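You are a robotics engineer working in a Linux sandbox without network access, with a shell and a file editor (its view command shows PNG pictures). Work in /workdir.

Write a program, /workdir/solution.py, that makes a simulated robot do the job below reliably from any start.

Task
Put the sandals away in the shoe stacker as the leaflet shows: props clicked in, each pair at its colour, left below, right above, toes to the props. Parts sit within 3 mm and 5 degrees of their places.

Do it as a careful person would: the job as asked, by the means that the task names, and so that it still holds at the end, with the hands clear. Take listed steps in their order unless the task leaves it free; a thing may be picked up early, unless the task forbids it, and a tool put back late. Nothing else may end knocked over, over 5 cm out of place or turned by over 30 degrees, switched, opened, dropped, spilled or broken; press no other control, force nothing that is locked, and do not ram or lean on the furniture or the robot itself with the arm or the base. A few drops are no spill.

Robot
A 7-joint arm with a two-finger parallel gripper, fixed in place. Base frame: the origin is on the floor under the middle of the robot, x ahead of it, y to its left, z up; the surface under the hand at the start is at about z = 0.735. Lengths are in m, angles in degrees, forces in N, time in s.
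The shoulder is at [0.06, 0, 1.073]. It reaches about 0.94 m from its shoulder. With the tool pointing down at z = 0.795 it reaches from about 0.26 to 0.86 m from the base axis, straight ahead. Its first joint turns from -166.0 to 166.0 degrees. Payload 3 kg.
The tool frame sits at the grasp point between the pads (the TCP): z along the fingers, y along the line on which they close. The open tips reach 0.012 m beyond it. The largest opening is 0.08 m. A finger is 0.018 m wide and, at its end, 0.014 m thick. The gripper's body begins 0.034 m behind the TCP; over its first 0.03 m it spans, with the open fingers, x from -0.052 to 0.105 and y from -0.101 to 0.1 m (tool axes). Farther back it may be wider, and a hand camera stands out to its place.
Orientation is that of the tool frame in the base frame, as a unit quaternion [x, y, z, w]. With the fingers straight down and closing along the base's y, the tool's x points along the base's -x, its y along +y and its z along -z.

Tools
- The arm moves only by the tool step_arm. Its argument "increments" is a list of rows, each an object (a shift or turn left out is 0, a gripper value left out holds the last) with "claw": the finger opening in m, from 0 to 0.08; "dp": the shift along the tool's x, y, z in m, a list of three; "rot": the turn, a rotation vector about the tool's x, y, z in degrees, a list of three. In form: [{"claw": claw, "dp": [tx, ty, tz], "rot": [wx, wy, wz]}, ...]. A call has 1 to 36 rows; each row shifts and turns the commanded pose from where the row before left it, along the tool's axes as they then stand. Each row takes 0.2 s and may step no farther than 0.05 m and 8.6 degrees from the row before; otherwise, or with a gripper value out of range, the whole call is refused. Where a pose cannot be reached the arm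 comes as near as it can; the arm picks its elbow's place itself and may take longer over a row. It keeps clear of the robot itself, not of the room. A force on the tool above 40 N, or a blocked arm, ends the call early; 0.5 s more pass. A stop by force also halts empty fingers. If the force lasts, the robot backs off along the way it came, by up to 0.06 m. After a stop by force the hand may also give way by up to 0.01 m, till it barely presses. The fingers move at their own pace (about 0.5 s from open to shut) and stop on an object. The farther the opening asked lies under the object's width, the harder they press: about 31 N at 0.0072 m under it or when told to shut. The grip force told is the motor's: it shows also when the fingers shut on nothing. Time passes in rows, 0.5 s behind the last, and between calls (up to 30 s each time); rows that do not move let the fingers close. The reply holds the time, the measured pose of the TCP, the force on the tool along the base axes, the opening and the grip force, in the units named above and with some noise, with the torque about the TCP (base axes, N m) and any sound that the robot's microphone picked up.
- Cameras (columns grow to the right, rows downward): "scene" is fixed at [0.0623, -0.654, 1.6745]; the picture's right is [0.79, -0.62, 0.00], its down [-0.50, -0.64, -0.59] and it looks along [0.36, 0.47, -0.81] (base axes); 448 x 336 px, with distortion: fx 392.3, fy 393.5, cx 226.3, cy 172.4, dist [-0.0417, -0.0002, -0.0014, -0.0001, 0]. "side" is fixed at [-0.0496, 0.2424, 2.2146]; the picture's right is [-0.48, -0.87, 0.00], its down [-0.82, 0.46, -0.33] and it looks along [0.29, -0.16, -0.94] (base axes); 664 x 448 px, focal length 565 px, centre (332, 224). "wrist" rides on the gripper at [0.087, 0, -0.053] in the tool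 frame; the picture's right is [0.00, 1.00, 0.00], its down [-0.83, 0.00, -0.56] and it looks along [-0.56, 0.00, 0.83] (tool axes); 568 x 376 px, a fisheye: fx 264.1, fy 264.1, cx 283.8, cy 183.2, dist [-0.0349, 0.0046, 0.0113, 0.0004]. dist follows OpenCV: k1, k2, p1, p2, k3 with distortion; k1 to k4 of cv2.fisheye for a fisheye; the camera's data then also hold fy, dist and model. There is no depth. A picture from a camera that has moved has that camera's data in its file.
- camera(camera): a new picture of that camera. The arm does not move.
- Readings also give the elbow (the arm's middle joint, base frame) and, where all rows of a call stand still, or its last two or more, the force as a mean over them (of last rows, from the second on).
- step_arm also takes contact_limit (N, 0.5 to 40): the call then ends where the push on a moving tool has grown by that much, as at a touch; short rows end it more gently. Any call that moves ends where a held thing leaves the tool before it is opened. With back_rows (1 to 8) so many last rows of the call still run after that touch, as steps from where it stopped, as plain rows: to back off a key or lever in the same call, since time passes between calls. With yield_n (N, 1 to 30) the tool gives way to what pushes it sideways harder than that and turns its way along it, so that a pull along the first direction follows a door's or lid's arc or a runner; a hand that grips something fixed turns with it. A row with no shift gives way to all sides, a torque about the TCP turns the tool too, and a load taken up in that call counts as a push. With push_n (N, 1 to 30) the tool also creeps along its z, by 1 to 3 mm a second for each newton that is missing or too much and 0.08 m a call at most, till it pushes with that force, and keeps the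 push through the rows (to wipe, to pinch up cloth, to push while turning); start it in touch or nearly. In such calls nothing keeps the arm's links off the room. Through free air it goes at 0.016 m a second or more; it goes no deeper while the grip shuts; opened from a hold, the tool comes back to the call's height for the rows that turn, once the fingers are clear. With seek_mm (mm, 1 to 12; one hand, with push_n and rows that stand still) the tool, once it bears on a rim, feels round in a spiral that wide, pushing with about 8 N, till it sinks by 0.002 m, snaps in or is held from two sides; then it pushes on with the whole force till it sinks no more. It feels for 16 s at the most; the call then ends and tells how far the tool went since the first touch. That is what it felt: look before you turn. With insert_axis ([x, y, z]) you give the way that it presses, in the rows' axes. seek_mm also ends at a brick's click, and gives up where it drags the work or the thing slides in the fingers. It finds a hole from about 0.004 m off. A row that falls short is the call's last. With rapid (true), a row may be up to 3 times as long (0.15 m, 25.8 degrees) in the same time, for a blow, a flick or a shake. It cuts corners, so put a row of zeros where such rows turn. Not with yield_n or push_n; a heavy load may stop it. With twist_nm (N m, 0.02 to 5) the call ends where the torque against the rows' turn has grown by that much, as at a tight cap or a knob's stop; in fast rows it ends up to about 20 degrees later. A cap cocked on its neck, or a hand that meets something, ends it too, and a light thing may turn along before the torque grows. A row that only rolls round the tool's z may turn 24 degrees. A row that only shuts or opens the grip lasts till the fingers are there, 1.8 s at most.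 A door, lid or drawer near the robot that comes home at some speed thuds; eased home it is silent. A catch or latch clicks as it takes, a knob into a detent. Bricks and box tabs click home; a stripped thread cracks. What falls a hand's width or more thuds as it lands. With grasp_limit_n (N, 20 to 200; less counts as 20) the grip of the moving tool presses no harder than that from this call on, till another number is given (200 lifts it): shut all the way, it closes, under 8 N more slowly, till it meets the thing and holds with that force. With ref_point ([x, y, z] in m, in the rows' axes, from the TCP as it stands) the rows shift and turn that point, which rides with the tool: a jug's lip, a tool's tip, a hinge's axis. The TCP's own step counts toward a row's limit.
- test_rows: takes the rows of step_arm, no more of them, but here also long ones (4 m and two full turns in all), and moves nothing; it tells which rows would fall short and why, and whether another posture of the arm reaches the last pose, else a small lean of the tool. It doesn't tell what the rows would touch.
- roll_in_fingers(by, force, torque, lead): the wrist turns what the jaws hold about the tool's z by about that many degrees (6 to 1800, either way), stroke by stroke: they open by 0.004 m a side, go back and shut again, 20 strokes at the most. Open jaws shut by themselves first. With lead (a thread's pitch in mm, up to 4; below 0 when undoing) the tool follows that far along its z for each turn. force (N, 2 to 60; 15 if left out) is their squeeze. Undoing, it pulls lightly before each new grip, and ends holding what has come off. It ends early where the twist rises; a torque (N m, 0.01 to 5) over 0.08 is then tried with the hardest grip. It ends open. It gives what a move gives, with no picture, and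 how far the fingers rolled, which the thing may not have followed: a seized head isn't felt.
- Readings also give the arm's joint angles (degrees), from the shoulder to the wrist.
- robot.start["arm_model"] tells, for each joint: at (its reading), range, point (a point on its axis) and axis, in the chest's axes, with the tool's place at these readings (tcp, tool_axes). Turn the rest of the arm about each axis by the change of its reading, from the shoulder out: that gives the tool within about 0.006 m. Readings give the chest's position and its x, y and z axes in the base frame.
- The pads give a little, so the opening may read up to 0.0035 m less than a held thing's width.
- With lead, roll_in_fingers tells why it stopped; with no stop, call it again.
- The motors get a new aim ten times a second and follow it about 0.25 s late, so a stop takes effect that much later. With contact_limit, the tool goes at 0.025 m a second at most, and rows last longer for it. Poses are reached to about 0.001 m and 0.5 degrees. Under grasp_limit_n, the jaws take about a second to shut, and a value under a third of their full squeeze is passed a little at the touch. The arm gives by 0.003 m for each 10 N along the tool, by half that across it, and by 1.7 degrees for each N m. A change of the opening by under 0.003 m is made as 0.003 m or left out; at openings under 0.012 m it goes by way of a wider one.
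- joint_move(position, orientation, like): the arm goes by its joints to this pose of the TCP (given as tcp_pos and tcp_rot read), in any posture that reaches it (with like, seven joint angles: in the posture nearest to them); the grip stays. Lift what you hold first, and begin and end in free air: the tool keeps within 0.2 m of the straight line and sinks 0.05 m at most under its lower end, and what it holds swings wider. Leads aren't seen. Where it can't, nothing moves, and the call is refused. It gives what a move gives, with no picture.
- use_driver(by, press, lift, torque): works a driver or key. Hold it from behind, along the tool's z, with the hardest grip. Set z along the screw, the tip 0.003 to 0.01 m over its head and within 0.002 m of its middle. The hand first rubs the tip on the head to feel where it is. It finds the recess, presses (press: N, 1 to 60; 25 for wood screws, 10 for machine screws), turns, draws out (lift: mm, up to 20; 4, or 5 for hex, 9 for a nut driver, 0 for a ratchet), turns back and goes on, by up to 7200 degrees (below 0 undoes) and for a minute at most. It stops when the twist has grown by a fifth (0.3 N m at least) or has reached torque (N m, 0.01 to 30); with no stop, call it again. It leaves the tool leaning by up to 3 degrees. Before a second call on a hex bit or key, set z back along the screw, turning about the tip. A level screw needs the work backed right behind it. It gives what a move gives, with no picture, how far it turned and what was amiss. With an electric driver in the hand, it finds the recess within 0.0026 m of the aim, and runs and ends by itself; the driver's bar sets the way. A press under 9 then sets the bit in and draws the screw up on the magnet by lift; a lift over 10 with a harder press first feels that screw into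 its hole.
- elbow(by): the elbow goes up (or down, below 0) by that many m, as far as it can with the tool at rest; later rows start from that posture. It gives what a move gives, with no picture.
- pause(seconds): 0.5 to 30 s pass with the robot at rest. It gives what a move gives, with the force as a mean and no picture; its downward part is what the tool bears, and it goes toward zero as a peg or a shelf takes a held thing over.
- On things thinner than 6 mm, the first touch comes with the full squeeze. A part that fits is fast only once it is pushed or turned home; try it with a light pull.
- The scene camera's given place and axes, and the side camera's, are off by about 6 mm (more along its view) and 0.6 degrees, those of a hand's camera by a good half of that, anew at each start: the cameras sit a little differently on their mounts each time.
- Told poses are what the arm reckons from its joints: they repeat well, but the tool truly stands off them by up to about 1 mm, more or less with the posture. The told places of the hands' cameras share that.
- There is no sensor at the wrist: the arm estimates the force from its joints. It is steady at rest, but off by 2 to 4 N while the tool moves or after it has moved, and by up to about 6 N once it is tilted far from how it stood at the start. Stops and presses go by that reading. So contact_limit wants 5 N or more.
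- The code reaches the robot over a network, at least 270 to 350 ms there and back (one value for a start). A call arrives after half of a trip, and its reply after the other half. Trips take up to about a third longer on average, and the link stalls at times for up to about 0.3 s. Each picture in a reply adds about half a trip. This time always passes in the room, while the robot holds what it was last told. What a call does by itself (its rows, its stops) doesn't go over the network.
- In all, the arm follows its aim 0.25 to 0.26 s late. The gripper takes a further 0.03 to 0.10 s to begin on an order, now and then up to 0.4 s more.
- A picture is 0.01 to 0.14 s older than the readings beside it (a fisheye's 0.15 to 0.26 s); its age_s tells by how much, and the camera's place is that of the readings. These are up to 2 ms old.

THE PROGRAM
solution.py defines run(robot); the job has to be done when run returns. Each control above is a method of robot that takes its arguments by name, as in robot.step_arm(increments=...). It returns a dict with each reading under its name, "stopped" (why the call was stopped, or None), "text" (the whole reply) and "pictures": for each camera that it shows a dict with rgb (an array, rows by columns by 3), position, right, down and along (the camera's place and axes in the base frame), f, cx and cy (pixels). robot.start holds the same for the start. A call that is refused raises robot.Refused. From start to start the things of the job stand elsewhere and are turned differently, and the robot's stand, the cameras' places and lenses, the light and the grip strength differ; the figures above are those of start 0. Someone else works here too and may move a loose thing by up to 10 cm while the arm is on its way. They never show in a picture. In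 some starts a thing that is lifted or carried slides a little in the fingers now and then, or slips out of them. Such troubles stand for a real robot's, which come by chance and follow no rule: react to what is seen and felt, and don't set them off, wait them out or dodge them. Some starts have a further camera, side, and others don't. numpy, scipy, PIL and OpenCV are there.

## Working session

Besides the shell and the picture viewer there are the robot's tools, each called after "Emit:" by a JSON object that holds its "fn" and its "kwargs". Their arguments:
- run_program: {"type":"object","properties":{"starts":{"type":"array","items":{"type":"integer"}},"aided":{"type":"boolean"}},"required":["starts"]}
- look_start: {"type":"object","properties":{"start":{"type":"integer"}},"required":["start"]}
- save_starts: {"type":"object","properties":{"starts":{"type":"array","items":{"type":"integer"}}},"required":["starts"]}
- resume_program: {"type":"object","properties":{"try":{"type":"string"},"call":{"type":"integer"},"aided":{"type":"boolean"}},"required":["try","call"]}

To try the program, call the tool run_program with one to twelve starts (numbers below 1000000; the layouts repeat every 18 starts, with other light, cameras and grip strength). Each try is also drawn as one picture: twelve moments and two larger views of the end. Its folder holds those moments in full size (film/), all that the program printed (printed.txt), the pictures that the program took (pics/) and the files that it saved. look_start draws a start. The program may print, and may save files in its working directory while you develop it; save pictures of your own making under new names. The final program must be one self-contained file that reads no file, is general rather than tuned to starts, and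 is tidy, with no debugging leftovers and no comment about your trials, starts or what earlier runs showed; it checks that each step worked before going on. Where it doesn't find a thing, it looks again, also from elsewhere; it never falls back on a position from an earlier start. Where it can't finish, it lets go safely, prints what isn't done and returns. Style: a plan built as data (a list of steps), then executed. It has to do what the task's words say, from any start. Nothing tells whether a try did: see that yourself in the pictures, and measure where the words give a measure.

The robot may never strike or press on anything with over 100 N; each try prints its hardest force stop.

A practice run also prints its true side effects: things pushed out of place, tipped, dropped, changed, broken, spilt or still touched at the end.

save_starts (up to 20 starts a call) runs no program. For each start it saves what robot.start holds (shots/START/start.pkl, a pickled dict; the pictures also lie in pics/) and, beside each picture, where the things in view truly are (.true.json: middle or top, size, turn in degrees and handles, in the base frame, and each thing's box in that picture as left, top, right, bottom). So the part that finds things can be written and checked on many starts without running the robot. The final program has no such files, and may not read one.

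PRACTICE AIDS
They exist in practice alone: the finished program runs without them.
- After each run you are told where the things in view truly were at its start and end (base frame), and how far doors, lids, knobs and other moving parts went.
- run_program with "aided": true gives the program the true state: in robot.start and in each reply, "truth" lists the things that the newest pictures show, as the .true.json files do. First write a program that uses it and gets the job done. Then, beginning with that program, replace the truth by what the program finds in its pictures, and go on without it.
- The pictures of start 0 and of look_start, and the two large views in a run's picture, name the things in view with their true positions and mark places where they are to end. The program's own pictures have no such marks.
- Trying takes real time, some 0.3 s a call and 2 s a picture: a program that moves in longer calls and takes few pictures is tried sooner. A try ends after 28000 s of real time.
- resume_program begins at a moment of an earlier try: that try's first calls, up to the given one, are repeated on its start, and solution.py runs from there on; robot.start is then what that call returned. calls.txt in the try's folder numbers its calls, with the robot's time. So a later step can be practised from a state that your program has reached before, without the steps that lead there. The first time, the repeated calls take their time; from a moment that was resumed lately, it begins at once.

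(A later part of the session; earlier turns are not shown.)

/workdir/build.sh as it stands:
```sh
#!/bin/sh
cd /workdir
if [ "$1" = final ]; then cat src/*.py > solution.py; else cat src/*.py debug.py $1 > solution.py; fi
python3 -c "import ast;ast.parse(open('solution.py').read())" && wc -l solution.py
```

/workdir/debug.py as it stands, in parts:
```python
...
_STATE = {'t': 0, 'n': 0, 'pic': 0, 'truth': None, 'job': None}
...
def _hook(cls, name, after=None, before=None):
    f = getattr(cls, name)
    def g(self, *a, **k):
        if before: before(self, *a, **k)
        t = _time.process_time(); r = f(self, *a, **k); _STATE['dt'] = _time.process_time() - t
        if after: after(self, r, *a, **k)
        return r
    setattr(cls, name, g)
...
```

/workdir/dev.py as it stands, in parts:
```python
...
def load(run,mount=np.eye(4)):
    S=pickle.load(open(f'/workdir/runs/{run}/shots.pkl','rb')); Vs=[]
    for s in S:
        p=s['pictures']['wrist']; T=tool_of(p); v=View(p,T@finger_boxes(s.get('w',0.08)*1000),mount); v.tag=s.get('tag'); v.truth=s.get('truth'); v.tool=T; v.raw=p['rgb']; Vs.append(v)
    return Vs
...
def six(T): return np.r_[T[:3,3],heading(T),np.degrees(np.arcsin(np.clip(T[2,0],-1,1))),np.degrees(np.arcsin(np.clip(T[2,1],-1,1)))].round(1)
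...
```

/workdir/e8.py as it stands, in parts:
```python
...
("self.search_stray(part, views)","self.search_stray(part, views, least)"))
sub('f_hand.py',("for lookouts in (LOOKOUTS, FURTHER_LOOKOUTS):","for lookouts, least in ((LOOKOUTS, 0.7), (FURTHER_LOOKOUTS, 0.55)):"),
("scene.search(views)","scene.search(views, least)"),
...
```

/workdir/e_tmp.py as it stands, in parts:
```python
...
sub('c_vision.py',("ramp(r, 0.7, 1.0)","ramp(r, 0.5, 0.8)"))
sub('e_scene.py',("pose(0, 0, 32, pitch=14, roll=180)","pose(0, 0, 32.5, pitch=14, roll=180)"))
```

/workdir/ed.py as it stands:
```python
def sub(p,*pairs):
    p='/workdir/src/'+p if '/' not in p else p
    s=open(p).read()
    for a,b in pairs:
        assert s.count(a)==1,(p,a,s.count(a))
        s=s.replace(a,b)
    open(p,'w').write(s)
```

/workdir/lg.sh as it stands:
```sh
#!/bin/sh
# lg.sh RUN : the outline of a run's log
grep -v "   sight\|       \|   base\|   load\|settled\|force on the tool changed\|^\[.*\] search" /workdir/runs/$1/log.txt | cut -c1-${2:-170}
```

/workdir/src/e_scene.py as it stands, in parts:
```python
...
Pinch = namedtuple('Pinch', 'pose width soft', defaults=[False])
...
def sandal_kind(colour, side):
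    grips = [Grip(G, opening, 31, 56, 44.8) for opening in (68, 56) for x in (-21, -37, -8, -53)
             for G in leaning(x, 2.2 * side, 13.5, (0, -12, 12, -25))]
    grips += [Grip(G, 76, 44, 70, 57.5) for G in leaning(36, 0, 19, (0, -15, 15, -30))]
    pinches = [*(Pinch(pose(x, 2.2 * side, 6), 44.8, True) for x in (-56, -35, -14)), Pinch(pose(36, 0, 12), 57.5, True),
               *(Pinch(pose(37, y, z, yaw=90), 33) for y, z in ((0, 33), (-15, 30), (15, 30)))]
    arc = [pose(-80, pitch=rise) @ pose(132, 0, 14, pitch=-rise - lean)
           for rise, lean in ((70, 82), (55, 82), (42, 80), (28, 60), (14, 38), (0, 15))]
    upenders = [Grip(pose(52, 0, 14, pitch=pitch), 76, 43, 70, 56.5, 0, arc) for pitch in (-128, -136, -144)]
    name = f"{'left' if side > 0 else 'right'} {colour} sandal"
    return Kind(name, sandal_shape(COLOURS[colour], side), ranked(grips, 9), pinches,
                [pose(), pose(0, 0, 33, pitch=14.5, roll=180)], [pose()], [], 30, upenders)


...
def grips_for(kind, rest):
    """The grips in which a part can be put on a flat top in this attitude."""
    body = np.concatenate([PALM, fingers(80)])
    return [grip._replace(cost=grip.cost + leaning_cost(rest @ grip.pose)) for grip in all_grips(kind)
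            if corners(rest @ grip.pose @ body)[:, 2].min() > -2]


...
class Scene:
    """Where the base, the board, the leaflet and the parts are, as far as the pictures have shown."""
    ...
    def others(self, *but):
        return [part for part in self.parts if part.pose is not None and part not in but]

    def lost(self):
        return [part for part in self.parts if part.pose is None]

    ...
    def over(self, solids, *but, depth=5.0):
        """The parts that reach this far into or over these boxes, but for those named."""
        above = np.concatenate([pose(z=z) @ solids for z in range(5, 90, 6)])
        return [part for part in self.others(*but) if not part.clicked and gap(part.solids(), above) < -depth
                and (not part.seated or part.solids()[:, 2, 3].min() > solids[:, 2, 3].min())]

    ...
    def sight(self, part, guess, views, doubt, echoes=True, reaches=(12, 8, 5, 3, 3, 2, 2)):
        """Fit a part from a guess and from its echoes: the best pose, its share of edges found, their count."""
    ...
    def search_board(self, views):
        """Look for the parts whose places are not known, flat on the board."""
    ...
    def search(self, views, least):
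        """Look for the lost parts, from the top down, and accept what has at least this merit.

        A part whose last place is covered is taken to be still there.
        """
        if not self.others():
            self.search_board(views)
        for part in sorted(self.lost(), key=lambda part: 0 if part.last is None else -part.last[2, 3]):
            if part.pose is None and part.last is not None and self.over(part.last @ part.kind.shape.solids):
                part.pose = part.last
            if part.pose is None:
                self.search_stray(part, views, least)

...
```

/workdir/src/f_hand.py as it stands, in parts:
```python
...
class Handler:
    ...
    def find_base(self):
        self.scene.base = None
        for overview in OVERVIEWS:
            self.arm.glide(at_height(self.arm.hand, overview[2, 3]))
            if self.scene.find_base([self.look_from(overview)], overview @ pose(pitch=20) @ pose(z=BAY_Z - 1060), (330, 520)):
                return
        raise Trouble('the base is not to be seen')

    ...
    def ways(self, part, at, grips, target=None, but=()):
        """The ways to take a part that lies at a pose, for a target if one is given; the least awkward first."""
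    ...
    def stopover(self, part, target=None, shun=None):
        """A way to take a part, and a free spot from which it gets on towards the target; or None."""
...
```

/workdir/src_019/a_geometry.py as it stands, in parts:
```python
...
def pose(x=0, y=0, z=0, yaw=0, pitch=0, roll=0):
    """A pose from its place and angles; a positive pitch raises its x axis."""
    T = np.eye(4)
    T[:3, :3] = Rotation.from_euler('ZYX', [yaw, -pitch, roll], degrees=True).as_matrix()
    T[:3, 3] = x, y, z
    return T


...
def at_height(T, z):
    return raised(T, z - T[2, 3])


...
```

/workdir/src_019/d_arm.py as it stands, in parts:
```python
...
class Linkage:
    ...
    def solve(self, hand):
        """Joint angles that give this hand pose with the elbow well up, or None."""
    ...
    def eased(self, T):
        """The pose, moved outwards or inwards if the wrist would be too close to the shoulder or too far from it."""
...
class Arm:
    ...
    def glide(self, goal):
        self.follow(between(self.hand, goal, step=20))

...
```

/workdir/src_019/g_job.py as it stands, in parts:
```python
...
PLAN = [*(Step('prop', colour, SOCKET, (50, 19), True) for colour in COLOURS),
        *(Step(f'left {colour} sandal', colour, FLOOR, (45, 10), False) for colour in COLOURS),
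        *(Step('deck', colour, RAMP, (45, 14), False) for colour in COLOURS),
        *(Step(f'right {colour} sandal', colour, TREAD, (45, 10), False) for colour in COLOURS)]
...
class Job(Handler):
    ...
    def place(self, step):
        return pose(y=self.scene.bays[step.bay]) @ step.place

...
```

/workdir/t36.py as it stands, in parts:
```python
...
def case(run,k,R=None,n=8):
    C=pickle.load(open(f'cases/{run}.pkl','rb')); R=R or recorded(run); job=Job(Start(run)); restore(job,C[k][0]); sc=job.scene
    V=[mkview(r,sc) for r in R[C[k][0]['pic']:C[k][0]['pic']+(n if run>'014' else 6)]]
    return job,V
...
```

```bash
cd /workdir && export OMP_NUM_THREADS=1 && python3 - <<'EOF'
from ed import sub
sub('e_scene.py',("""               *(Pinch(pose(37, y, z, yaw=90), 33) for y, z in ((0, 33), (-15, 30), (15, 30)))]""",
"""               *(Pinch(pose(37, y, z, yaw=90, roll=roll), 33)
                 for y, z in ((0, 33), (-15, 30), (15, 30)) for roll in (0, -12, 12))]"""))
EOF
./build.sh && cat > t61.py <<'EOF'
from t36 import *
job,V=case('021_start161',1,n=11); sc=job.scene
for q,T in zip(sc.parts,pickle.load(open('/tmp/p161.pkl','rb'))): q.pose=T
p=[q for q in sc.parts if q.kind.name=='left blue sandal'][0]
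for w in islice(job.ways(p,p.pose,grips_for(p.kind,p.kind.rests[0])),14): print('%.1f'%w.strain,six(w.grip.pose).round(),w.grip.opening, job.arm.linkage.solve(w.at@w.grip.pose).round())
t=time.time(); f=job.stopover(p,sc.base@job.place(PLAN[5])); print(f and (six(f[0].grip.pose),six(inv(sc.base)@f[1])),time.time()-t)
EOF
python3 t61.py; ./lg.sh 021_start161 | tail -22; cat dev.py | head -40; grep -n "" runs/021_start161/calls.txt | sed -n 1,3p
```

```text
1665 solution.py
5.6 [ 39.  17.  38. -90.  11. -12.] 51 [ 74.  72.  -3.  52.  -5.  39. -22.]
5.9 [ 38.   3.  40. -90.  22. -12.] 51 [ 72.  71.  -0.  59.  -0.  24. -27.]
6.0 [ 38. -12.  37. -90.  22. -12.] 51 [ 73.  76.  -0.  50.  -1.  28. -27.]
6.0 [ 38.  18.  37. -90.  22. -12.] 51 [ 72.  67.  -0.  66.  -0.  20. -28.]
7.1 [ 39.  17.  38. -90.  11. -12.] 41 [ 74.  72.  -3.  52.  -5.  39. -22.]
7.1 [ 39.  17.  38.  90. -11.  12.] 51 [  74.   72.   -3.   52.   -5.   39. -202.]
7.4 [ 38.   3.  40.  90. -22.  12.] 51 [  71.   71.    1.   59.   -3.   24. -206.]
7.4 [ 38.   3.  40. -90.  22. -12.] 41 [ 72.  71.  -0.  59.  -0.  24. -27.]
7.5 [ 38. -12.  37.  90. -22.  12.] 51 [  72.   76.    1.   50.   -3.   28. -206.]
7.5 [ 38. -12.  37. -90.  22. -12.] 41 [ 73.  76.  -0.  50.  -1.  28. -27.]
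7.5 [ 38.  18.  37.  90. -22.  12.] 51 [  70.   68.    2.   65.   -4.   20. -206.]
7.5 [ 38.  18.  37. -90.  22. -12.] 41 [ 72.  67.  -0.  66.  -0.  20. -28.]
8.4 [ 38.   4.  40.  90. -33.  12.] 51 [  62.   71.   13.   66.  -13.    8. -206.]
8.6 [ 39.  17.  38.  90. -11.  12.] 41 [  74.   72.   -3.   52.   -5.   39. -202.]
(array([ 38.6,  16.6,  37.7, -90. ,  11. , -12. ]), array([ 88.5, 353.7, -14.5, -89.6,  -0. ,  -0. ])) 9.294669151306152
[101 p24 212.0]  lined up [-0.5 -0.2 10.   0.2  0.1  0.1] [  19.   32.   26.  128.  -32.   26. -154.]
[102 p24 214.7]  lowered True [-0.4 -0.1  0.9  0.2  0.2  0.1]
[106 p25 218.8]  INSPECT left yellow sandal yellow True [-0.5  0.1 -0.2  0.5  0.3 -1.4]
[106 p25 218.8] STEP left red sandal red
[106 p25 218.8]  approach left red sandal [  75.8 -423.7  -15.5   78.9    0.4    0.1] grip [-21.    2.2  13.5  -0.    0.    0. ] lean 0 68 strain 1.1
[114 p26 234.3]  picked [0.2 0.4 0.6 0.1 0.1 0.3] w 34.9 f 12.3 [   7.   61.    6.   71.   -8.   49. -108.]
[125 p28 251.7]  lined up [-0.9 -0.  10.3 -0.2  0.2  0.1] [ 52.  30.   6. 126.  -5.  25.  17.]
[126 p28 253.6]  lowered True [ 0.4  0.1 -0.5  0.2 -0.  -0.3]
[130 p29 257.5]  INSPECT left red sandal red True [ 0.   0.1  0.1 -0.1 -0.3 -0. ]
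[130 p29 257.5] STEP left blue sandal blue
[130 p29 257.5] stopover left blue sandal (array([ 37.,  15.,  32., -90.,   0.,   0.]), array([ 88.5, 353.7, -14.5, -89.6,  -0. ,  -0. ])) 13.5s
[130 p29 257.5]  approach left blue sandal [158.2 347.1 -17.8 146.9   3.4   1.1] grip [ 37.  15.  32. -90.   0.   0.] lean 4 51 strain 4.3
[136 p31 281.8] TROUBLE <run_path>.Trouble: the left blue sandal is not where it was [302.7 753.2 907.6 101.1  -0.1   0.3] w 56.1
[137 p31 283.6] SURVEY
[170 p42 338.3] STEP left blue sandal blue
[170 p42 338.3] stopover left blue sandal None 7.7s
[170 p42 338.3] TROUBLE <run_path>.Stuck: the hand cannot get at the left blue sandal [ 625.6  162.4 1008.2   44.8  -23.8    0.2] w 56.1
[171 p42 369.8] SURVEY
[195 p50 408.2] STEP left blue sandal blue
[195 p50 408.2] stopover left blue sandal None 11.8s
[195 p50 408.2] TROUBLE <run_path>.Stuck: the hand cannot get at the left blue sandal [ 625.9  162.6 1007.4   45.   -23.9    0. ] w 56.1
[196 p50 434.3] END cpu 142
import pickle,time,sys,glob,os
src=''.join(open(f).read() for f in sorted(glob.glob('/workdir/src/*.py')))
exec(compile(src,'sol','exec'),globals())
np.set_printoptions(precision=2,suppress=True,linewidth=200)
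FLIP=np.diag([-1.,1,-1,1])
def finger_boxes(w):
    h=w/2
    return boxes(*[b for s in (-1,1) for b in ((-10,10,s*(h-2),s*(h+15),-13,13),(-12,12,s*(h+4),s*(h+36),-36,-8))])
def tool_of(pic):
    C=np.eye(4); C[:3,:3]=Rotation.from_matrix(np.array([pic['right'],pic['down'],pic['along']]).T).as_matrix(); C[:3,3]=np.array(pic['position'])*1000
    M=np.eye(4); M[:3,:3]=Rotation.from_matrix(np.array([[0,1,0],[-0.829,0,-0.559],[-0.559,0,0.829]]).T).as_matrix(); M[:3,3]=87,0,-53
    return C@inv(M)
def load(run,mount=np.eye(4)):
    S=pickle.load(open(f'/workdir/runs/{run}/shots.pkl','rb')); Vs=[]
    for s in S:
        p=s['pictures']['wrist']; T=tool_of(p); v=View(p,T@finger_boxes(s.get('w',0.08)*1000),mount); v.tag=s.get('tag'); v.truth=s.get('truth'); v.tool=T; v.raw=p['rgb']; Vs.append(v)
    return Vs
def truth_pose(t):
    yaw=t['yaw']+(90 if 'sandal' not in t['name'] else 0)
    z=757.5 if t['name']=='stacker base' else t['foot_top_z'][0]*1000
    return pose(t['centre'][0]*1000,t['centre'][1]*1000,z,yaw)
def draw(v,items,zoom=2,crop=None,others=()):
    im=cv2.resize(v.raw[...,::-1],None,fx=zoom,fy=zoom,interpolation=cv2.INTER_CUBIC); im=(im*(0.75+0.25*cv2.resize(v.field/255.,None,fx=zoom,fy=zoom)[...,None])).astype(np.uint8); allp=[]
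    sol=np.array([b for sh,T in items for b in T@sh.solids]+list(others))
    for sh,T in items:
        P=apply(T,sh.edges[:,:3]); uv=v.project(P[v.sees_edges(placed(sh.edges,T),sol)]); allp.append(uv)
        for a in (uv+0.5)*zoom-0.5: cv2.circle(im,tuple(np.round(a).astype(int)),1 if zoom>1 else 0,(0,255,0),-1)
    if crop is not None:
        c=allp[0].mean(0) if len(allp[0]) else np.array([284,188]); o=np.clip((c-crop).astype(int),0,[568-2*crop[0],376-2*crop[1]])*zoom
        im=im[o[1]:o[1]+2*crop[1]*zoom,o[0]:o[0]+2*crop[0]*zoom]
    return im[::-1,::-1].copy()
def sheet(ims,n,out='/workdir/v/a.png'):
    ims=list(ims)
    while len(ims)%n: ims.append(ims[0]*0)
    cv2.imwrite(out,np.vstack([np.hstack(ims[i:i+n]) for i in range(0,len(ims),n)]))
def calibrate_dev(Vs,B,use=None):
    marks=lattice((-100,0,100),(-130,0,130),(0,)); obs=[]
    for v in (Vs if use is None else [Vs[i] for i in use]):
        T,share,n=fit(BASE,B,[v],(8,8,5,1,1,2),reaches=(12,8,5,3,3,2,2))
        if share>0.6 and n>250: obs.append((v,v.project(apply(T,marks)),v.sees(apply(T,marks))))
1:1 1.1 s step_arm
2:2 1.5 s test_rows
3:3 6.7 s step_arm
```

Emit:
{"fn": "resume_program", "kwargs": {"try": "021_start161", "call": 137, "aided": true}}

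```text
start 161: the program ran to its end; ended at 644 s after 144 calls; force stops 0; side effects: none; picture: runs/022_start161/film.png
truly, at the start (base frame, m): red beach sandal middle [0.78, 0.165, 0.763], turned 123.0 degrees; stacker deck middle [0.275, 0.569, 0.753], turned -45.0 degrees; red beach sandal middle [0.151, 0.647, 0.763], turned -97.0 degrees; yellow beach sandal middle [0.012, 0.57, 0.763], turned -23.0 degrees; stacker deck middle [0.272, 0.317, 0.753], turned -135.0 degrees; yellow beach sandal middle [0.564, 0.024, 0.763], turned 168.0 degrees; blue beach sandal middle [0.299, 0.773, 0.76], turned -168.0 degrees; stacker deck middle [0.581, 0.264, 0.753], turned -45.0 degrees; blue beach sandal middle [0.645, 0.128, 0.763], turned 136.0 degrees; deck prop middle [0.151, 0.439, 0.78], turned 45.0 degrees; deck prop middle [0.396, 0.194, 0.78], turned 45.0 degrees; deck prop middle [0.449, 0.141, 0.78], turned 45.0 degrees
truly, at the end (base frame, m): red beach sandal middle [0.409, 0.471, 0.777], turned 39.0 degrees; stacker deck middle [0.275, 0.569, 0.753], turned -45.0 degrees; red beach sandal middle [0.151, 0.647, 0.763], turned -97.0 degrees; yellow beach sandal middle [0.471, 0.394, 0.777], turned 37.0 degrees; stacker deck middle [0.272, 0.318, 0.753], turned -135.0 degrees; yellow beach sandal middle [0.564, 0.025, 0.763], turned 168.0 degrees; blue beach sandal middle [0.356, 0.812, 0.755], turned -172.0 degrees; stacker deck middle [0.588, 0.251, 0.753], turned -51.0 degrees; blue beach sandal middle [0.645, 0.128, 0.763], turned 136.0 degrees; deck prop middle [0.282, 0.66, 0.78], turned 45.0 degrees; deck prop middle [0.55, 0.457, 0.796], turned 128.0 degrees; deck prop middle [0.423, 0.236, 0.78], turned -45.0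 degrees; stacker leaflet middle [0.605, 0.618, 0.868], turned -51.0 degrees; grey work board middle [0.393, 0.381, 0.739], turned -45.0 degrees; stacker base middle [0.472, 0.395, 0.763], turned -51.0 degrees
Looking again: the arm fell short of its way
Looking again: the arm fell short of its way
Looking again: the arm fell short of its way
Looking again: the arm fell short of its way
Looking again: the arm fell short of its way
Looking again: the prop has shifted too far in the fingers
Looking again: the base is not where it was
Not done: the prop in the yellow bay
Not done: the prop in the red bay
Not done: the prop in the blue bay
Not done: the left yellow sandal in the yellow bay
Not done: the left red sandal in the red bay
Not done: the left blue sandal in the blue bay
Not done: the deck in the yellow bay
Not done: the deck in the red bay
Not done: the deck in the blue bay
Not done: the right yellow sandal in the yellow bay
Not done: the right red sandal in the red bay
Not done: the right blue sandal in the blue bay
calls 144 pics 38 time 643.7
```

```bash
cd /workdir && ./lg.sh 022_start161 200 | head -70
```

```text
[  0 p0   0.0] SURVEY
[  1 p0 285.9]    >> step_arm ['out of reach, approached as far as the arm can: row 7 (row 7: the arm is stretched; short by 0.02 m and 0.0 de'] F [0.5, 2.8, -1.7]
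[  1 p0 285.9] TROUBLE <run_path>.OutOfReach: the arm fell short of its way [ 302.   751.3 1021.   101.1   -0.     0.4] w 56.1
[  2 p0 286.9] SURVEY
[  3 p0 287.9]    >> step_arm ['out of reach, approached as far as the arm can: row 1 (row 1: the arm is stretched; short by 0.01 m and 0.0 de'] F [-0.7, 2.7, 0.6]
[  3 p0 287.9] TROUBLE <run_path>.OutOfReach: the arm fell short of its way [ 301.4  749.3 1030.6  101.1    0.     0.3] w 56.1
[  4 p0 289.0] SURVEY
[  5 p0 290.0]    >> step_arm ['out of reach, approached as far as the arm can: row 1 (row 1: the arm is stretched; short by 0.008 m and 0.0 d'] F [-0.7, 0.8, 0.5]
[  5 p0 290.0] TROUBLE <run_path>.OutOfReach: the arm fell short of its way [ 300.3  748.1 1037.   101.2    0.     0.3] w 56.1
[  6 p0 291.0] SURVEY
[  7 p0 292.3]    >> step_arm ['out of reach, approached as far as the arm can: row 1 (row 1: the arm is stretched; short by 0.006 m and 0.0 d'] F [0.4, 1.7, 1.4]
[  7 p0 292.3] TROUBLE <run_path>.OutOfReach: the arm fell short of its way [ 300.2  746.5 1043.1  101.     0.     0.3] w 56.1
[  8 p0 293.3] SURVEY
[  9 p0 294.3]    >> step_arm ['out of reach, approached as far as the arm can: row 1 (row 1: the arm is stretched; short by 0.009 m and 0.0 d'] F [-0.6, 1.4, -0.7]
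[  9 p0 294.3] TROUBLE <run_path>.OutOfReach: the arm fell short of its way [ 299.6  745.2 1051.1  101.2   -0.2   -0.1] w 56.1
[ 10 p0 295.4] SURVEY
[ 14 p1 303.0] find_base True (array([431.1, 415.8, 757.5,  44.5,   0. ,   0. ]), 'err [2.  0.5 0.5] yaw -0.5 tilt 0.0/0') 0.7s
[ 38 p9 342.1] calibrate True [-0.62, -1.16, -3.55, 0.01, -0.12, -0.1] [429.7 414.  757.6  44.6   0.    0. ] err [-0.2  0.3  0.6] yaw -0.4 tilt 0.0/0
[ 38 p9 342.1] colours True [119.3 111.2  97.9] {'red': 100, 'yellow': 0, 'blue': -100}
[ 38 p9 342.1] board True [-48.7   3.1 -14.5   0.4  -0.    0. ] [169.5  31.5 -21.7  -5.2  -0.1   0.1]
[ 53 p14 396.6] STEP prop yellow
[ 53 p14 396.6]  approach prop [ 100.9  -99.7   -0.7 -179.8   -0.1   -0.2] grip [ 0.  0. 58. -0.  0.  0.] lean 0 80 strain 0.2
[ 61 p15 442.0]  picked [-0.3  0.2 -0.2 -0.1  0.1 -0.1] w 69.6 f 32.7 [  13.   44.   28.  101.  -28.   43. -168.]
[ 63 p15 449.9]    >> step_arm ['heard: pop, pop'] F [1.0, -0.4, 2.6]
[ 70 p19 455.6] TROUBLE <run_path>.Trouble: the prop has shifted too far in the fingers [505.1 497.7 863.9  45.5  19.5   0.1] w 69.7
[ 70 p19 455.6]  setting down prop 
[ 80 p21 472.3]  set down
[ 81 p21 474.5]    >> step_arm ["stopped in row 2: the arm was blocked (arm near the robot's body); the commanded pose is now the measured one"] F [0.5, 1.1, 1.8]
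[ 81 p21 474.5] SURVEY
[ 84 p22 480.7] REGROUP [ 33.3  46.   60.2  83.  -21.9  89.6  49. ]
[122 p34 577.1] STEP prop yellow
[122 p34 577.1]  approach prop [101.1 100.1  -0.9   0.1   0.1  -0.1] grip [ 0.  0. 52. -0.  0.  0.] lean 0 80 strain 0.0
[130 p35 621.8]  picked [ 0.3 -0.3  0.6  0.2 -0.  -0.1] w 69.6 f 33.1 [50. 44.  8. 94. -7. 42. 15.]
[132 p35 625.0]    >> step_arm ['heard: pop'] F [-7.3, 7.2, 9.1]
[133 p36 625.0] TROUBLE <run_path>.Trouble: the base is not where it was [506.  505.8 865.1  46.    0.1   0.3] w 69.6
[133 p36 625.0]  setting down prop 
[143 p38 641.6]  set down
[144 p38 643.7] END cpu 371
```

View /workdir/runs/022_start161/film.png

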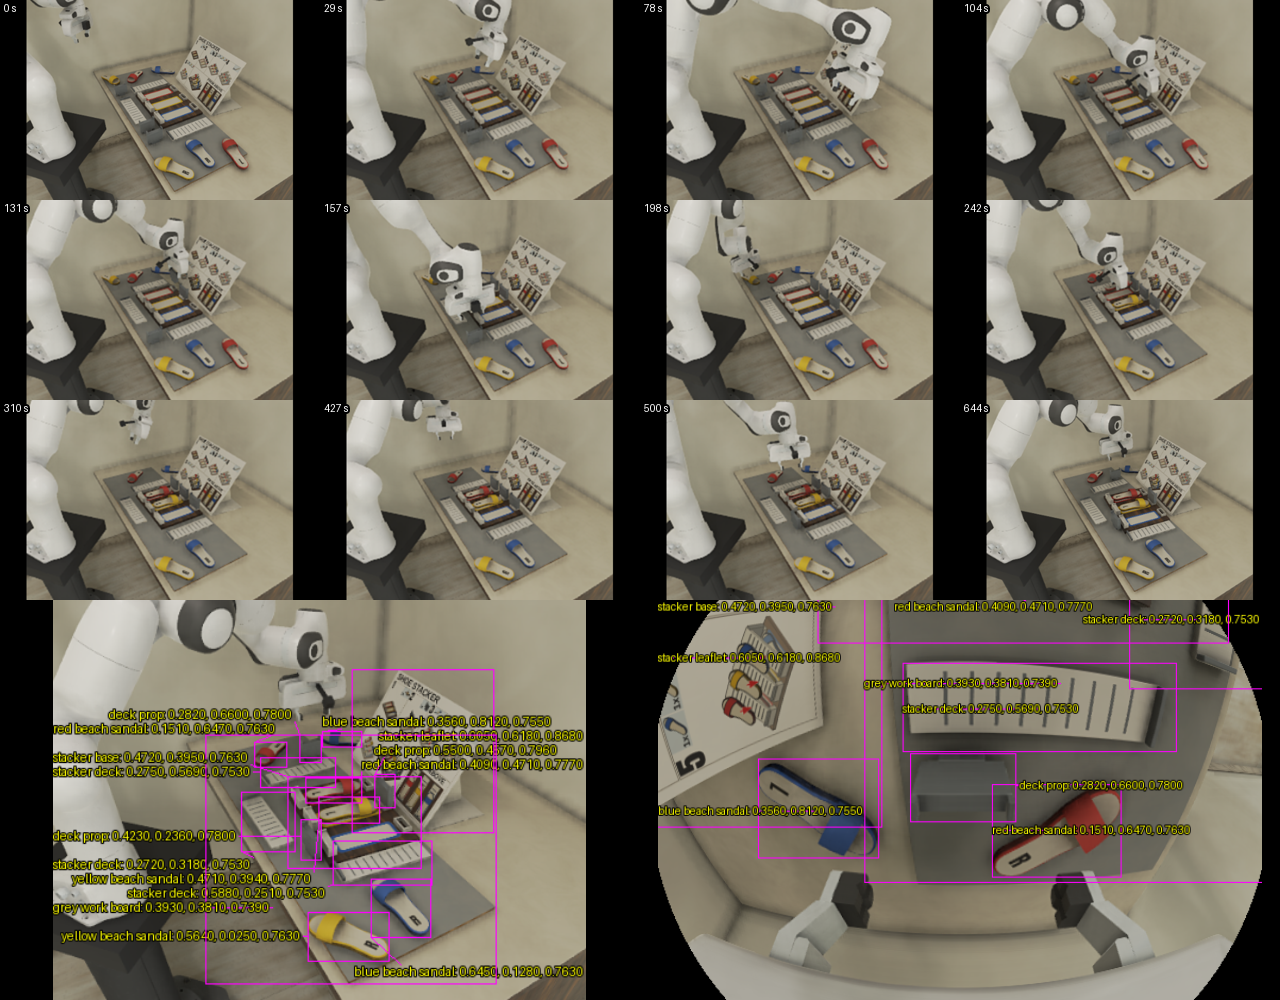

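```bash
cd /workdir && grep -n "search\|       " runs/022_start161/log.txt | cut -c1-200 | head -50
```

```text
22:[ 38 p9 342.1] search 11 124.7s
35:[ 53 p14 396.6] search 11 70.9s
36:[ 53 p14 396.6]       prop (array([ 100.8,   99.9,   -0.6, -179.8,   -0. ,    0. ]), '', 'err [-0.3  0.2 -0.6] yaw -0.2 tilt 0.0/0')
37:[ 53 p14 396.6]       prop (array([ 100.9,  -99.7,   -0.7, -179.8,   -0.1,   -0.2]), '', 'err [-1.  -0.2 -0.7] yaw 0.8 tilt 0.2/0')
38:[ 53 p14 396.6]       prop MISSING
39:[ 53 p14 396.6]       deck (array([-179.1,   41.9,  -14.4,  -89.6,   -0.1,    0.7]), '', 'err [-0.3  1.2  0.6] yaw -0.0 tilt 0.7/0')
40:[ 53 p14 396.6]       deck (array([   2.5, -213.2,  -14.8,    0.4,   -0. ,    0.2]), '', 'err [ 0.1 -0.1  0.2] yaw 0.0 tilt 0.2/0')
41:[ 53 p14 396.6]       deck (array([ -0.7, 218.7, -14.4,   0.4,  -0. ,   0.1]), '', 'err [ 0.7 -0.2  0.5] yaw 0.0 tilt 0.1/0')
42:[ 53 p14 396.6]       left yellow sandal (array([-0.4, -0. ,  0.1, -1.3,  0.3, -0.6]), '', 'err [0.7 0.5 0.5] yaw 0.3 tilt 0.7/0')
43:[ 53 p14 396.6]       right yellow sandal (array([-177.4, -371.9,  -15.4,  122.8,   -0.3,    1.6]), '', 'err [-0.2 -1.3 -1. ] yaw -0.6 tilt 1.6/0')
44:[ 53 p14 396.6]       left red sandal (array([ -0.2, 100.2,  -0.1,  -0. ,   0.2,   0.2]), '', 'err [ 0.3 -0.   0.2] yaw -0.4 tilt 0.3/0')
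45:[ 53 p14 396.6]       right red sandal (array([ -34.1,  361.4,  -14.4, -140.9,    0.1,   -0.5]), '', 'err [-0.7  0.8 -0.1] yaw 0.6 tilt 0.5/0')
46:[ 53 p14 396.6]       left blue sandal (array([227.7, 334.6, -22.9, 143.4,  -0.1,  -0.4]), '', 'err [-0.9  0.  -0.5] yaw -0.0 tilt 0.4/0')
47:[ 53 p14 396.6]       right blue sandal (array([ -46.4, -355.3,  -14.7,   91.4,   -0.2,   -1.2]), '', 'err [-0.3 -0.7 -0.3] yaw -0.0 tilt 1.2/0')
86:[107 p29 522.5] search 11 68.4s
99:[122 p34 577.1] search 11 80.3s
100:[122 p34 577.1]       prop (array([101.1, 100.1,  -0.9,   0.1,   0.1,  -0.1]), '', 'err [ 1.1 -0.5 -0.9] yaw 0.1 tilt 0.1/0')
101:[122 p34 577.1]       prop (array([-147.9, -124.3,  -14.6,   -1.2,    0.3,    0.2]), '', 'err [ 1.1 -0.5  0.4] yaw -0.3 tilt 0.3/0')
102:[122 p34 577.1]       prop MISSING
103:[122 p34 577.1]       deck (array([-194.6,   41.4,  -14.6,  -90.9,   -0.1,    0.3]), '', 'err [0.3 0.5 0.4] yaw -0.0 tilt 0.3/0')
104:[122 p34 577.1]       deck (array([ -18.9, -217.9,  -14.8,   -0.9,   -0. ,    0.2]), '', 'err [ 0.2 -0.1  0.2] yaw 0.0 tilt 0.2/0')
105:[122 p34 577.1]       deck (array([-11.8, 214.1, -14.6,  -0.9,   0. ,   0.1]), '', 'err [ 1.  -0.   0.3] yaw 0.0 tilt 0.1/0')
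106:[122 p34 577.1]       left yellow sandal (array([-0.6,  0. ,  0. , -1.2,  0.3, -0.3]), '', 'err [0.7 0.5 0.4] yaw -0.3 tilt 0.5/0')
107:[122 p34 577.1]       right yellow sandal (array([-202.6, -372.3,  -15.1,  121.6,   -0.7,    2.1]), '', 'err [-0.2 -0.5 -0.8] yaw -0.5 tilt 2.2/0')
108:[122 p34 577.1]       left red sandal (array([-0.7, 99.8, -0.3,  0.3,  0.2,  0.2]), '', 'err [ 0.5 -0.3  0. ] yaw 0.2 tilt 0.3/0')
109:[122 p34 577.1]       right red sandal (array([ -41.9,  357.6,  -14.5, -142.3,    0. ,   -0.4]), '', 'err [-0.9  0.7 -0.2] yaw 0.7 tilt 0.4/0')
110:[122 p34 577.1]       left blue sandal (array([220. , 325. , -23.6, 142. ,  -0.3,  -0.5]), '', 'err [-1.3 -1.  -1.2] yaw -0.1 tilt 0.6/0')
111:[122 p34 577.1]       right blue sandal (array([ -71. , -358.8,  -14.7,   90. ,   -0.2,   -1.6]), '', 'err [-0.3 -0.7 -0.4] yaw -0.0 tilt 1.6/0')
```

```bash
cd /workdir && export OMP_NUM_THREADS=1 && python3 - <<'EOF'
from ed import sub
sub('f_hand.py',("""            self.arm.glide(at_height(self.arm.hand, overview[2, 3]))
""","""            self.arm.glide(self.arm.linkage.eased(at_height(self.arm.hand, overview[2, 3])))
"""))
sub('e_scene.py',("""        A part whose last place is covered is taken to be still there.
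        \"\"\"
        if not self.others():
            self.search_board(views)
        for part in sorted(self.lost(), key=lambda part: 0 if part.last is None else -part.last[2, 3]):
            if part.pose is None and part.last is not None and self.over(part.last @ part.kind.shape.solids):
                part.pose = part.last
""","""        A part whose last place is covered, or shows it after all, is taken to be still there.
        \"\"\"
        if not self.others():
            self.search_board(views)
        for part in sorted(self.lost(), key=lambda part: 0 if part.last is None else -part.last[2, 3]):
            if part.pose is None and part.last is not None:
                _, share, count = self.sight(part, part.last, views, (1, 1, 1, 1, 1, 1), False, (3, 2))
                if (share > 0.7 and count > 200) or self.over(part.last @ part.kind.shape.solids):
                    part.pose = part.last
"""))
EOF
cat > resume.py <<'EOF'

# ======== development only: the props are in already
def _props_in(sc, r, *a):
    for part, step in zip(sc.parts[:3], PLAN[:3]):
        part.pose, part.seated, part.clicked = sc.base @ _STATE['job'].place(step), step, True
_hook(Scene, 'find_board_and_leaflet', _props_in)
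_search = Scene.search
def _search2(sc, views, least):
    if len(sc.others()) == 3: sc.search_board(views)
    _search(sc, views, least)
Scene.search = _search2
EOF
./build.sh resume.py
```

```text
1678 solution.py
```

Emit:
{"fn": "resume_program", "kwargs": {"try": "021_start161", "call": 137, "aided": true}}

```text
start 161: the program ran to its end; ended at 725 s after 216 calls; force stops 0; side effects: none; picture: runs/023_start161/film.png
truly, at the start (base frame, m): red beach sandal middle [0.78, 0.165, 0.763], turned 123.0 degrees; stacker deck middle [0.275, 0.569, 0.753], turned -45.0 degrees; red beach sandal middle [0.151, 0.647, 0.763], turned -97.0 degrees; yellow beach sandal middle [0.012, 0.57, 0.763], turned -23.0 degrees; stacker deck middle [0.272, 0.317, 0.753], turned -135.0 degrees; yellow beach sandal middle [0.564, 0.024, 0.763], turned 168.0 degrees; blue beach sandal middle [0.299, 0.773, 0.76], turned -168.0 degrees; stacker deck middle [0.581, 0.264, 0.753], turned -45.0 degrees; blue beach sandal middle [0.645, 0.128, 0.763], turned 136.0 degrees; deck prop middle [0.151, 0.439, 0.78], turned 45.0 degrees; deck prop middle [0.396, 0.194, 0.78], turned 45.0 degrees; deck prop middle [0.449, 0.141, 0.78], turned 45.0 degrees
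truly, at the end (base frame, m): red beach sandal middle [0.359, 0.485, 0.777], turned 45.0 degrees; stacker deck middle [0.359, 0.486, 0.811], turned -45.0 degrees; red beach sandal middle [0.344, 0.469, 0.825], turned 44.0 degrees; yellow beach sandal middle [0.429, 0.413, 0.777], turned 43.0 degrees; stacker deck middle [0.43, 0.414, 0.811], turned -45.0 degrees; yellow beach sandal middle [0.414, 0.398, 0.825], turned 44.0 degrees; blue beach sandal middle [0.499, 0.343, 0.777], turned 45.0 degrees; stacker deck middle [0.499, 0.344, 0.811], turned -45.0 degrees; blue beach sandal middle [0.485, 0.327, 0.825], turned 44.0 degrees; deck prop middle [0.431, 0.556, 0.795], turned -45.0 degrees; deck prop middle [0.501, 0.485, 0.795], turned 134.0 degrees; deck prop middle [0.571, 0.413, 0.795], turned 134.0 degrees; stacker base middle [0.43, 0.414, 0.763], turned -45.0 degrees; grey work board middle [0.393, 0.381, 0.739], turned -45.0 degrees
calls 216 pics 50 time 724.3
```

```bash
cd /workdir && grep -n -A22 "stopover" runs/023_start161/log.txt | cut -c1-200 | head -40; ./build.sh
```

```text
29:[ 34 p11 369.0] stopover left blue sandal (array([ 38.6,  16.6,  37.7, -90. ,  11. , -12. ]), array([ 88.4, 353.8, -14.5, -89.6,  -0. ,  -0. ])) 10.7s
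30-[ 34 p11 369.0]  approach left blue sandal [227.4 334.3 -22.8 143.4  -0.2  -0.6] grip [ 38.6  16.6  37.7 -90.   11.  -12. ] lean 17 51 strain 5.6
31-[ 37 p12 385.0]    sight left blue sandal share 0.88 n 127 merit 0.81 moved [-0.3 -0.7 -0.1  0.7 -0.1 -0.2] err [-1.  -0.8 -0.5] yaw -0.2 tilt 0.2/0
32-[ 42 p12 394.3]  picked [-0.2 -0.6 -0.1  0.1  0.1 -0. ] w 23.8 f 26.2 [ 66.  74.  14.  48. -26.  45. -15.]
33-[ 42 p12 394.3]  setting down left blue sandal 
34-[ 45 p13 400.5]    load False [-0.2 -0.6 -0.1  0.1  0.1 -0. ] fits 70 first 0.26 n 93 best 0.32 err [-123.4  -68.8  -54.5] yaw -130.2 tilt 0.2/3
35-[ 46 p13 407.4]    >> step_arm ['stopped in row 16: the force on the tool changed by as much as was asked; the commanded pose now lies on the r'] F [0.2, 3.1, 0.6]
36-[ 50 p14 411.4]    sight left blue sandal share 0.94 n 127 merit 0.90 moved [ 0.9 -0.4 -0.  -0.6  0.   3.6] err [ 0.7  1.6 -0.2] yaw -0.4 tilt 0.6/0
37-[ 50 p14 411.4]    sight deck share 0.79 n 196 merit 0.72 moved [-0.1 -0.3  0.   0.2  0.3 -0.1] err [ 0.6 -0.4  0.4] yaw -0.1 tilt 0.3/0
38-[ 50 p14 411.4]    sight right red sandal share 0.90 n 112 merit 0.83 moved [ 0.3 -0.2  0.   0.3 -0.  -0.2] err [-0.6  0.2 -0.5] yaw 0.4 tilt 0.3/0
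39-[ 50 p14 411.4]  set down
40-[ 50 p14 411.4] STEP left blue sandal blue
41-[ 50 p14 411.4]  approach left blue sandal [ 88.  352.9 -14.5 -86.   -0.   -0.6] grip [-21.    2.2  13.5 180.    0.    0. ] lean 1 68 strain 0.1
42-[ 53 p15 417.5]    sight left blue sandal share 0.90 n 124 merit 0.87 moved [-0.  -0.7  0.6  0.3 -0.  -0.2] err [0.7 0.8 0.4] yaw -0.5 tilt 0.3/0
43-[ 53 p15 417.5]    sight deck share 0.99 n 96 merit 0.83 moved [-0.5  0.   0.2 -0.5  0.2  0.1] err [0.2 0.  0.6] yaw 0.1 tilt 0.5/0
44-[ 53 p15 417.5]    sight right red sandal share 0.91 n 120 merit 0.86 moved [ 0.5 -0.2  0.6  0.6 -0.3  0.3] err [-0.4  0.1  0. ] yaw 0.9 tilt 0.4/0
45-[ 58 p15 426.2]  picked [-1.  -0.1 -0.4 -0.   0.1 -0.1] w 35.2 f 13.2 [ 62.  68.  25.  62. -28.  56. -50.]
46-[ 61 p16 433.7]    load True [ 0.5 -0.3 -0.4  0.3  0.9 -0.1] fits 1 first 0.79 n 103 best 0.79 err [ 0.7 -0.1  0.5] yaw -0.5 tilt 0.7/1
47-[ 61 p16 433.7]    base (array([-0.1, -0.2,  0.4,  0. , -0.2, -0.1]), 'err [-0.1  0.5  1. ] yaw -0.4 tilt 0.2/0') share 0.90 n 370
48-[ 63 p17 435.7]    load True [-0.  -1.2  0.   0.3  0.8 -0.1] fits 1 first 0.83 n 103 best 0.83 err [ 0.9 -0.7  0.1] yaw -0.2 tilt 0.2/0
49-[ 63 p17 435.7]    base (array([-0.5, -0.8, -0.2, -0.1, -0.1, -0.1]), 'err [-0.6 -0.3  0.3] yaw -0.5 tilt 0.1/0') share 0.92 n 210
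50-[ 66 p17 439.6]    settled in 3 [0.15, 0.05, 0.15, 0.09, 0.04, 0.03]
51-[ 66 p17 439.6]  lined up [ 0.   0.1 10.2  0.1  0.   0. ] [  -2.   36.   36.  126.  -45.   30. -156.]
1667 solution.py
```

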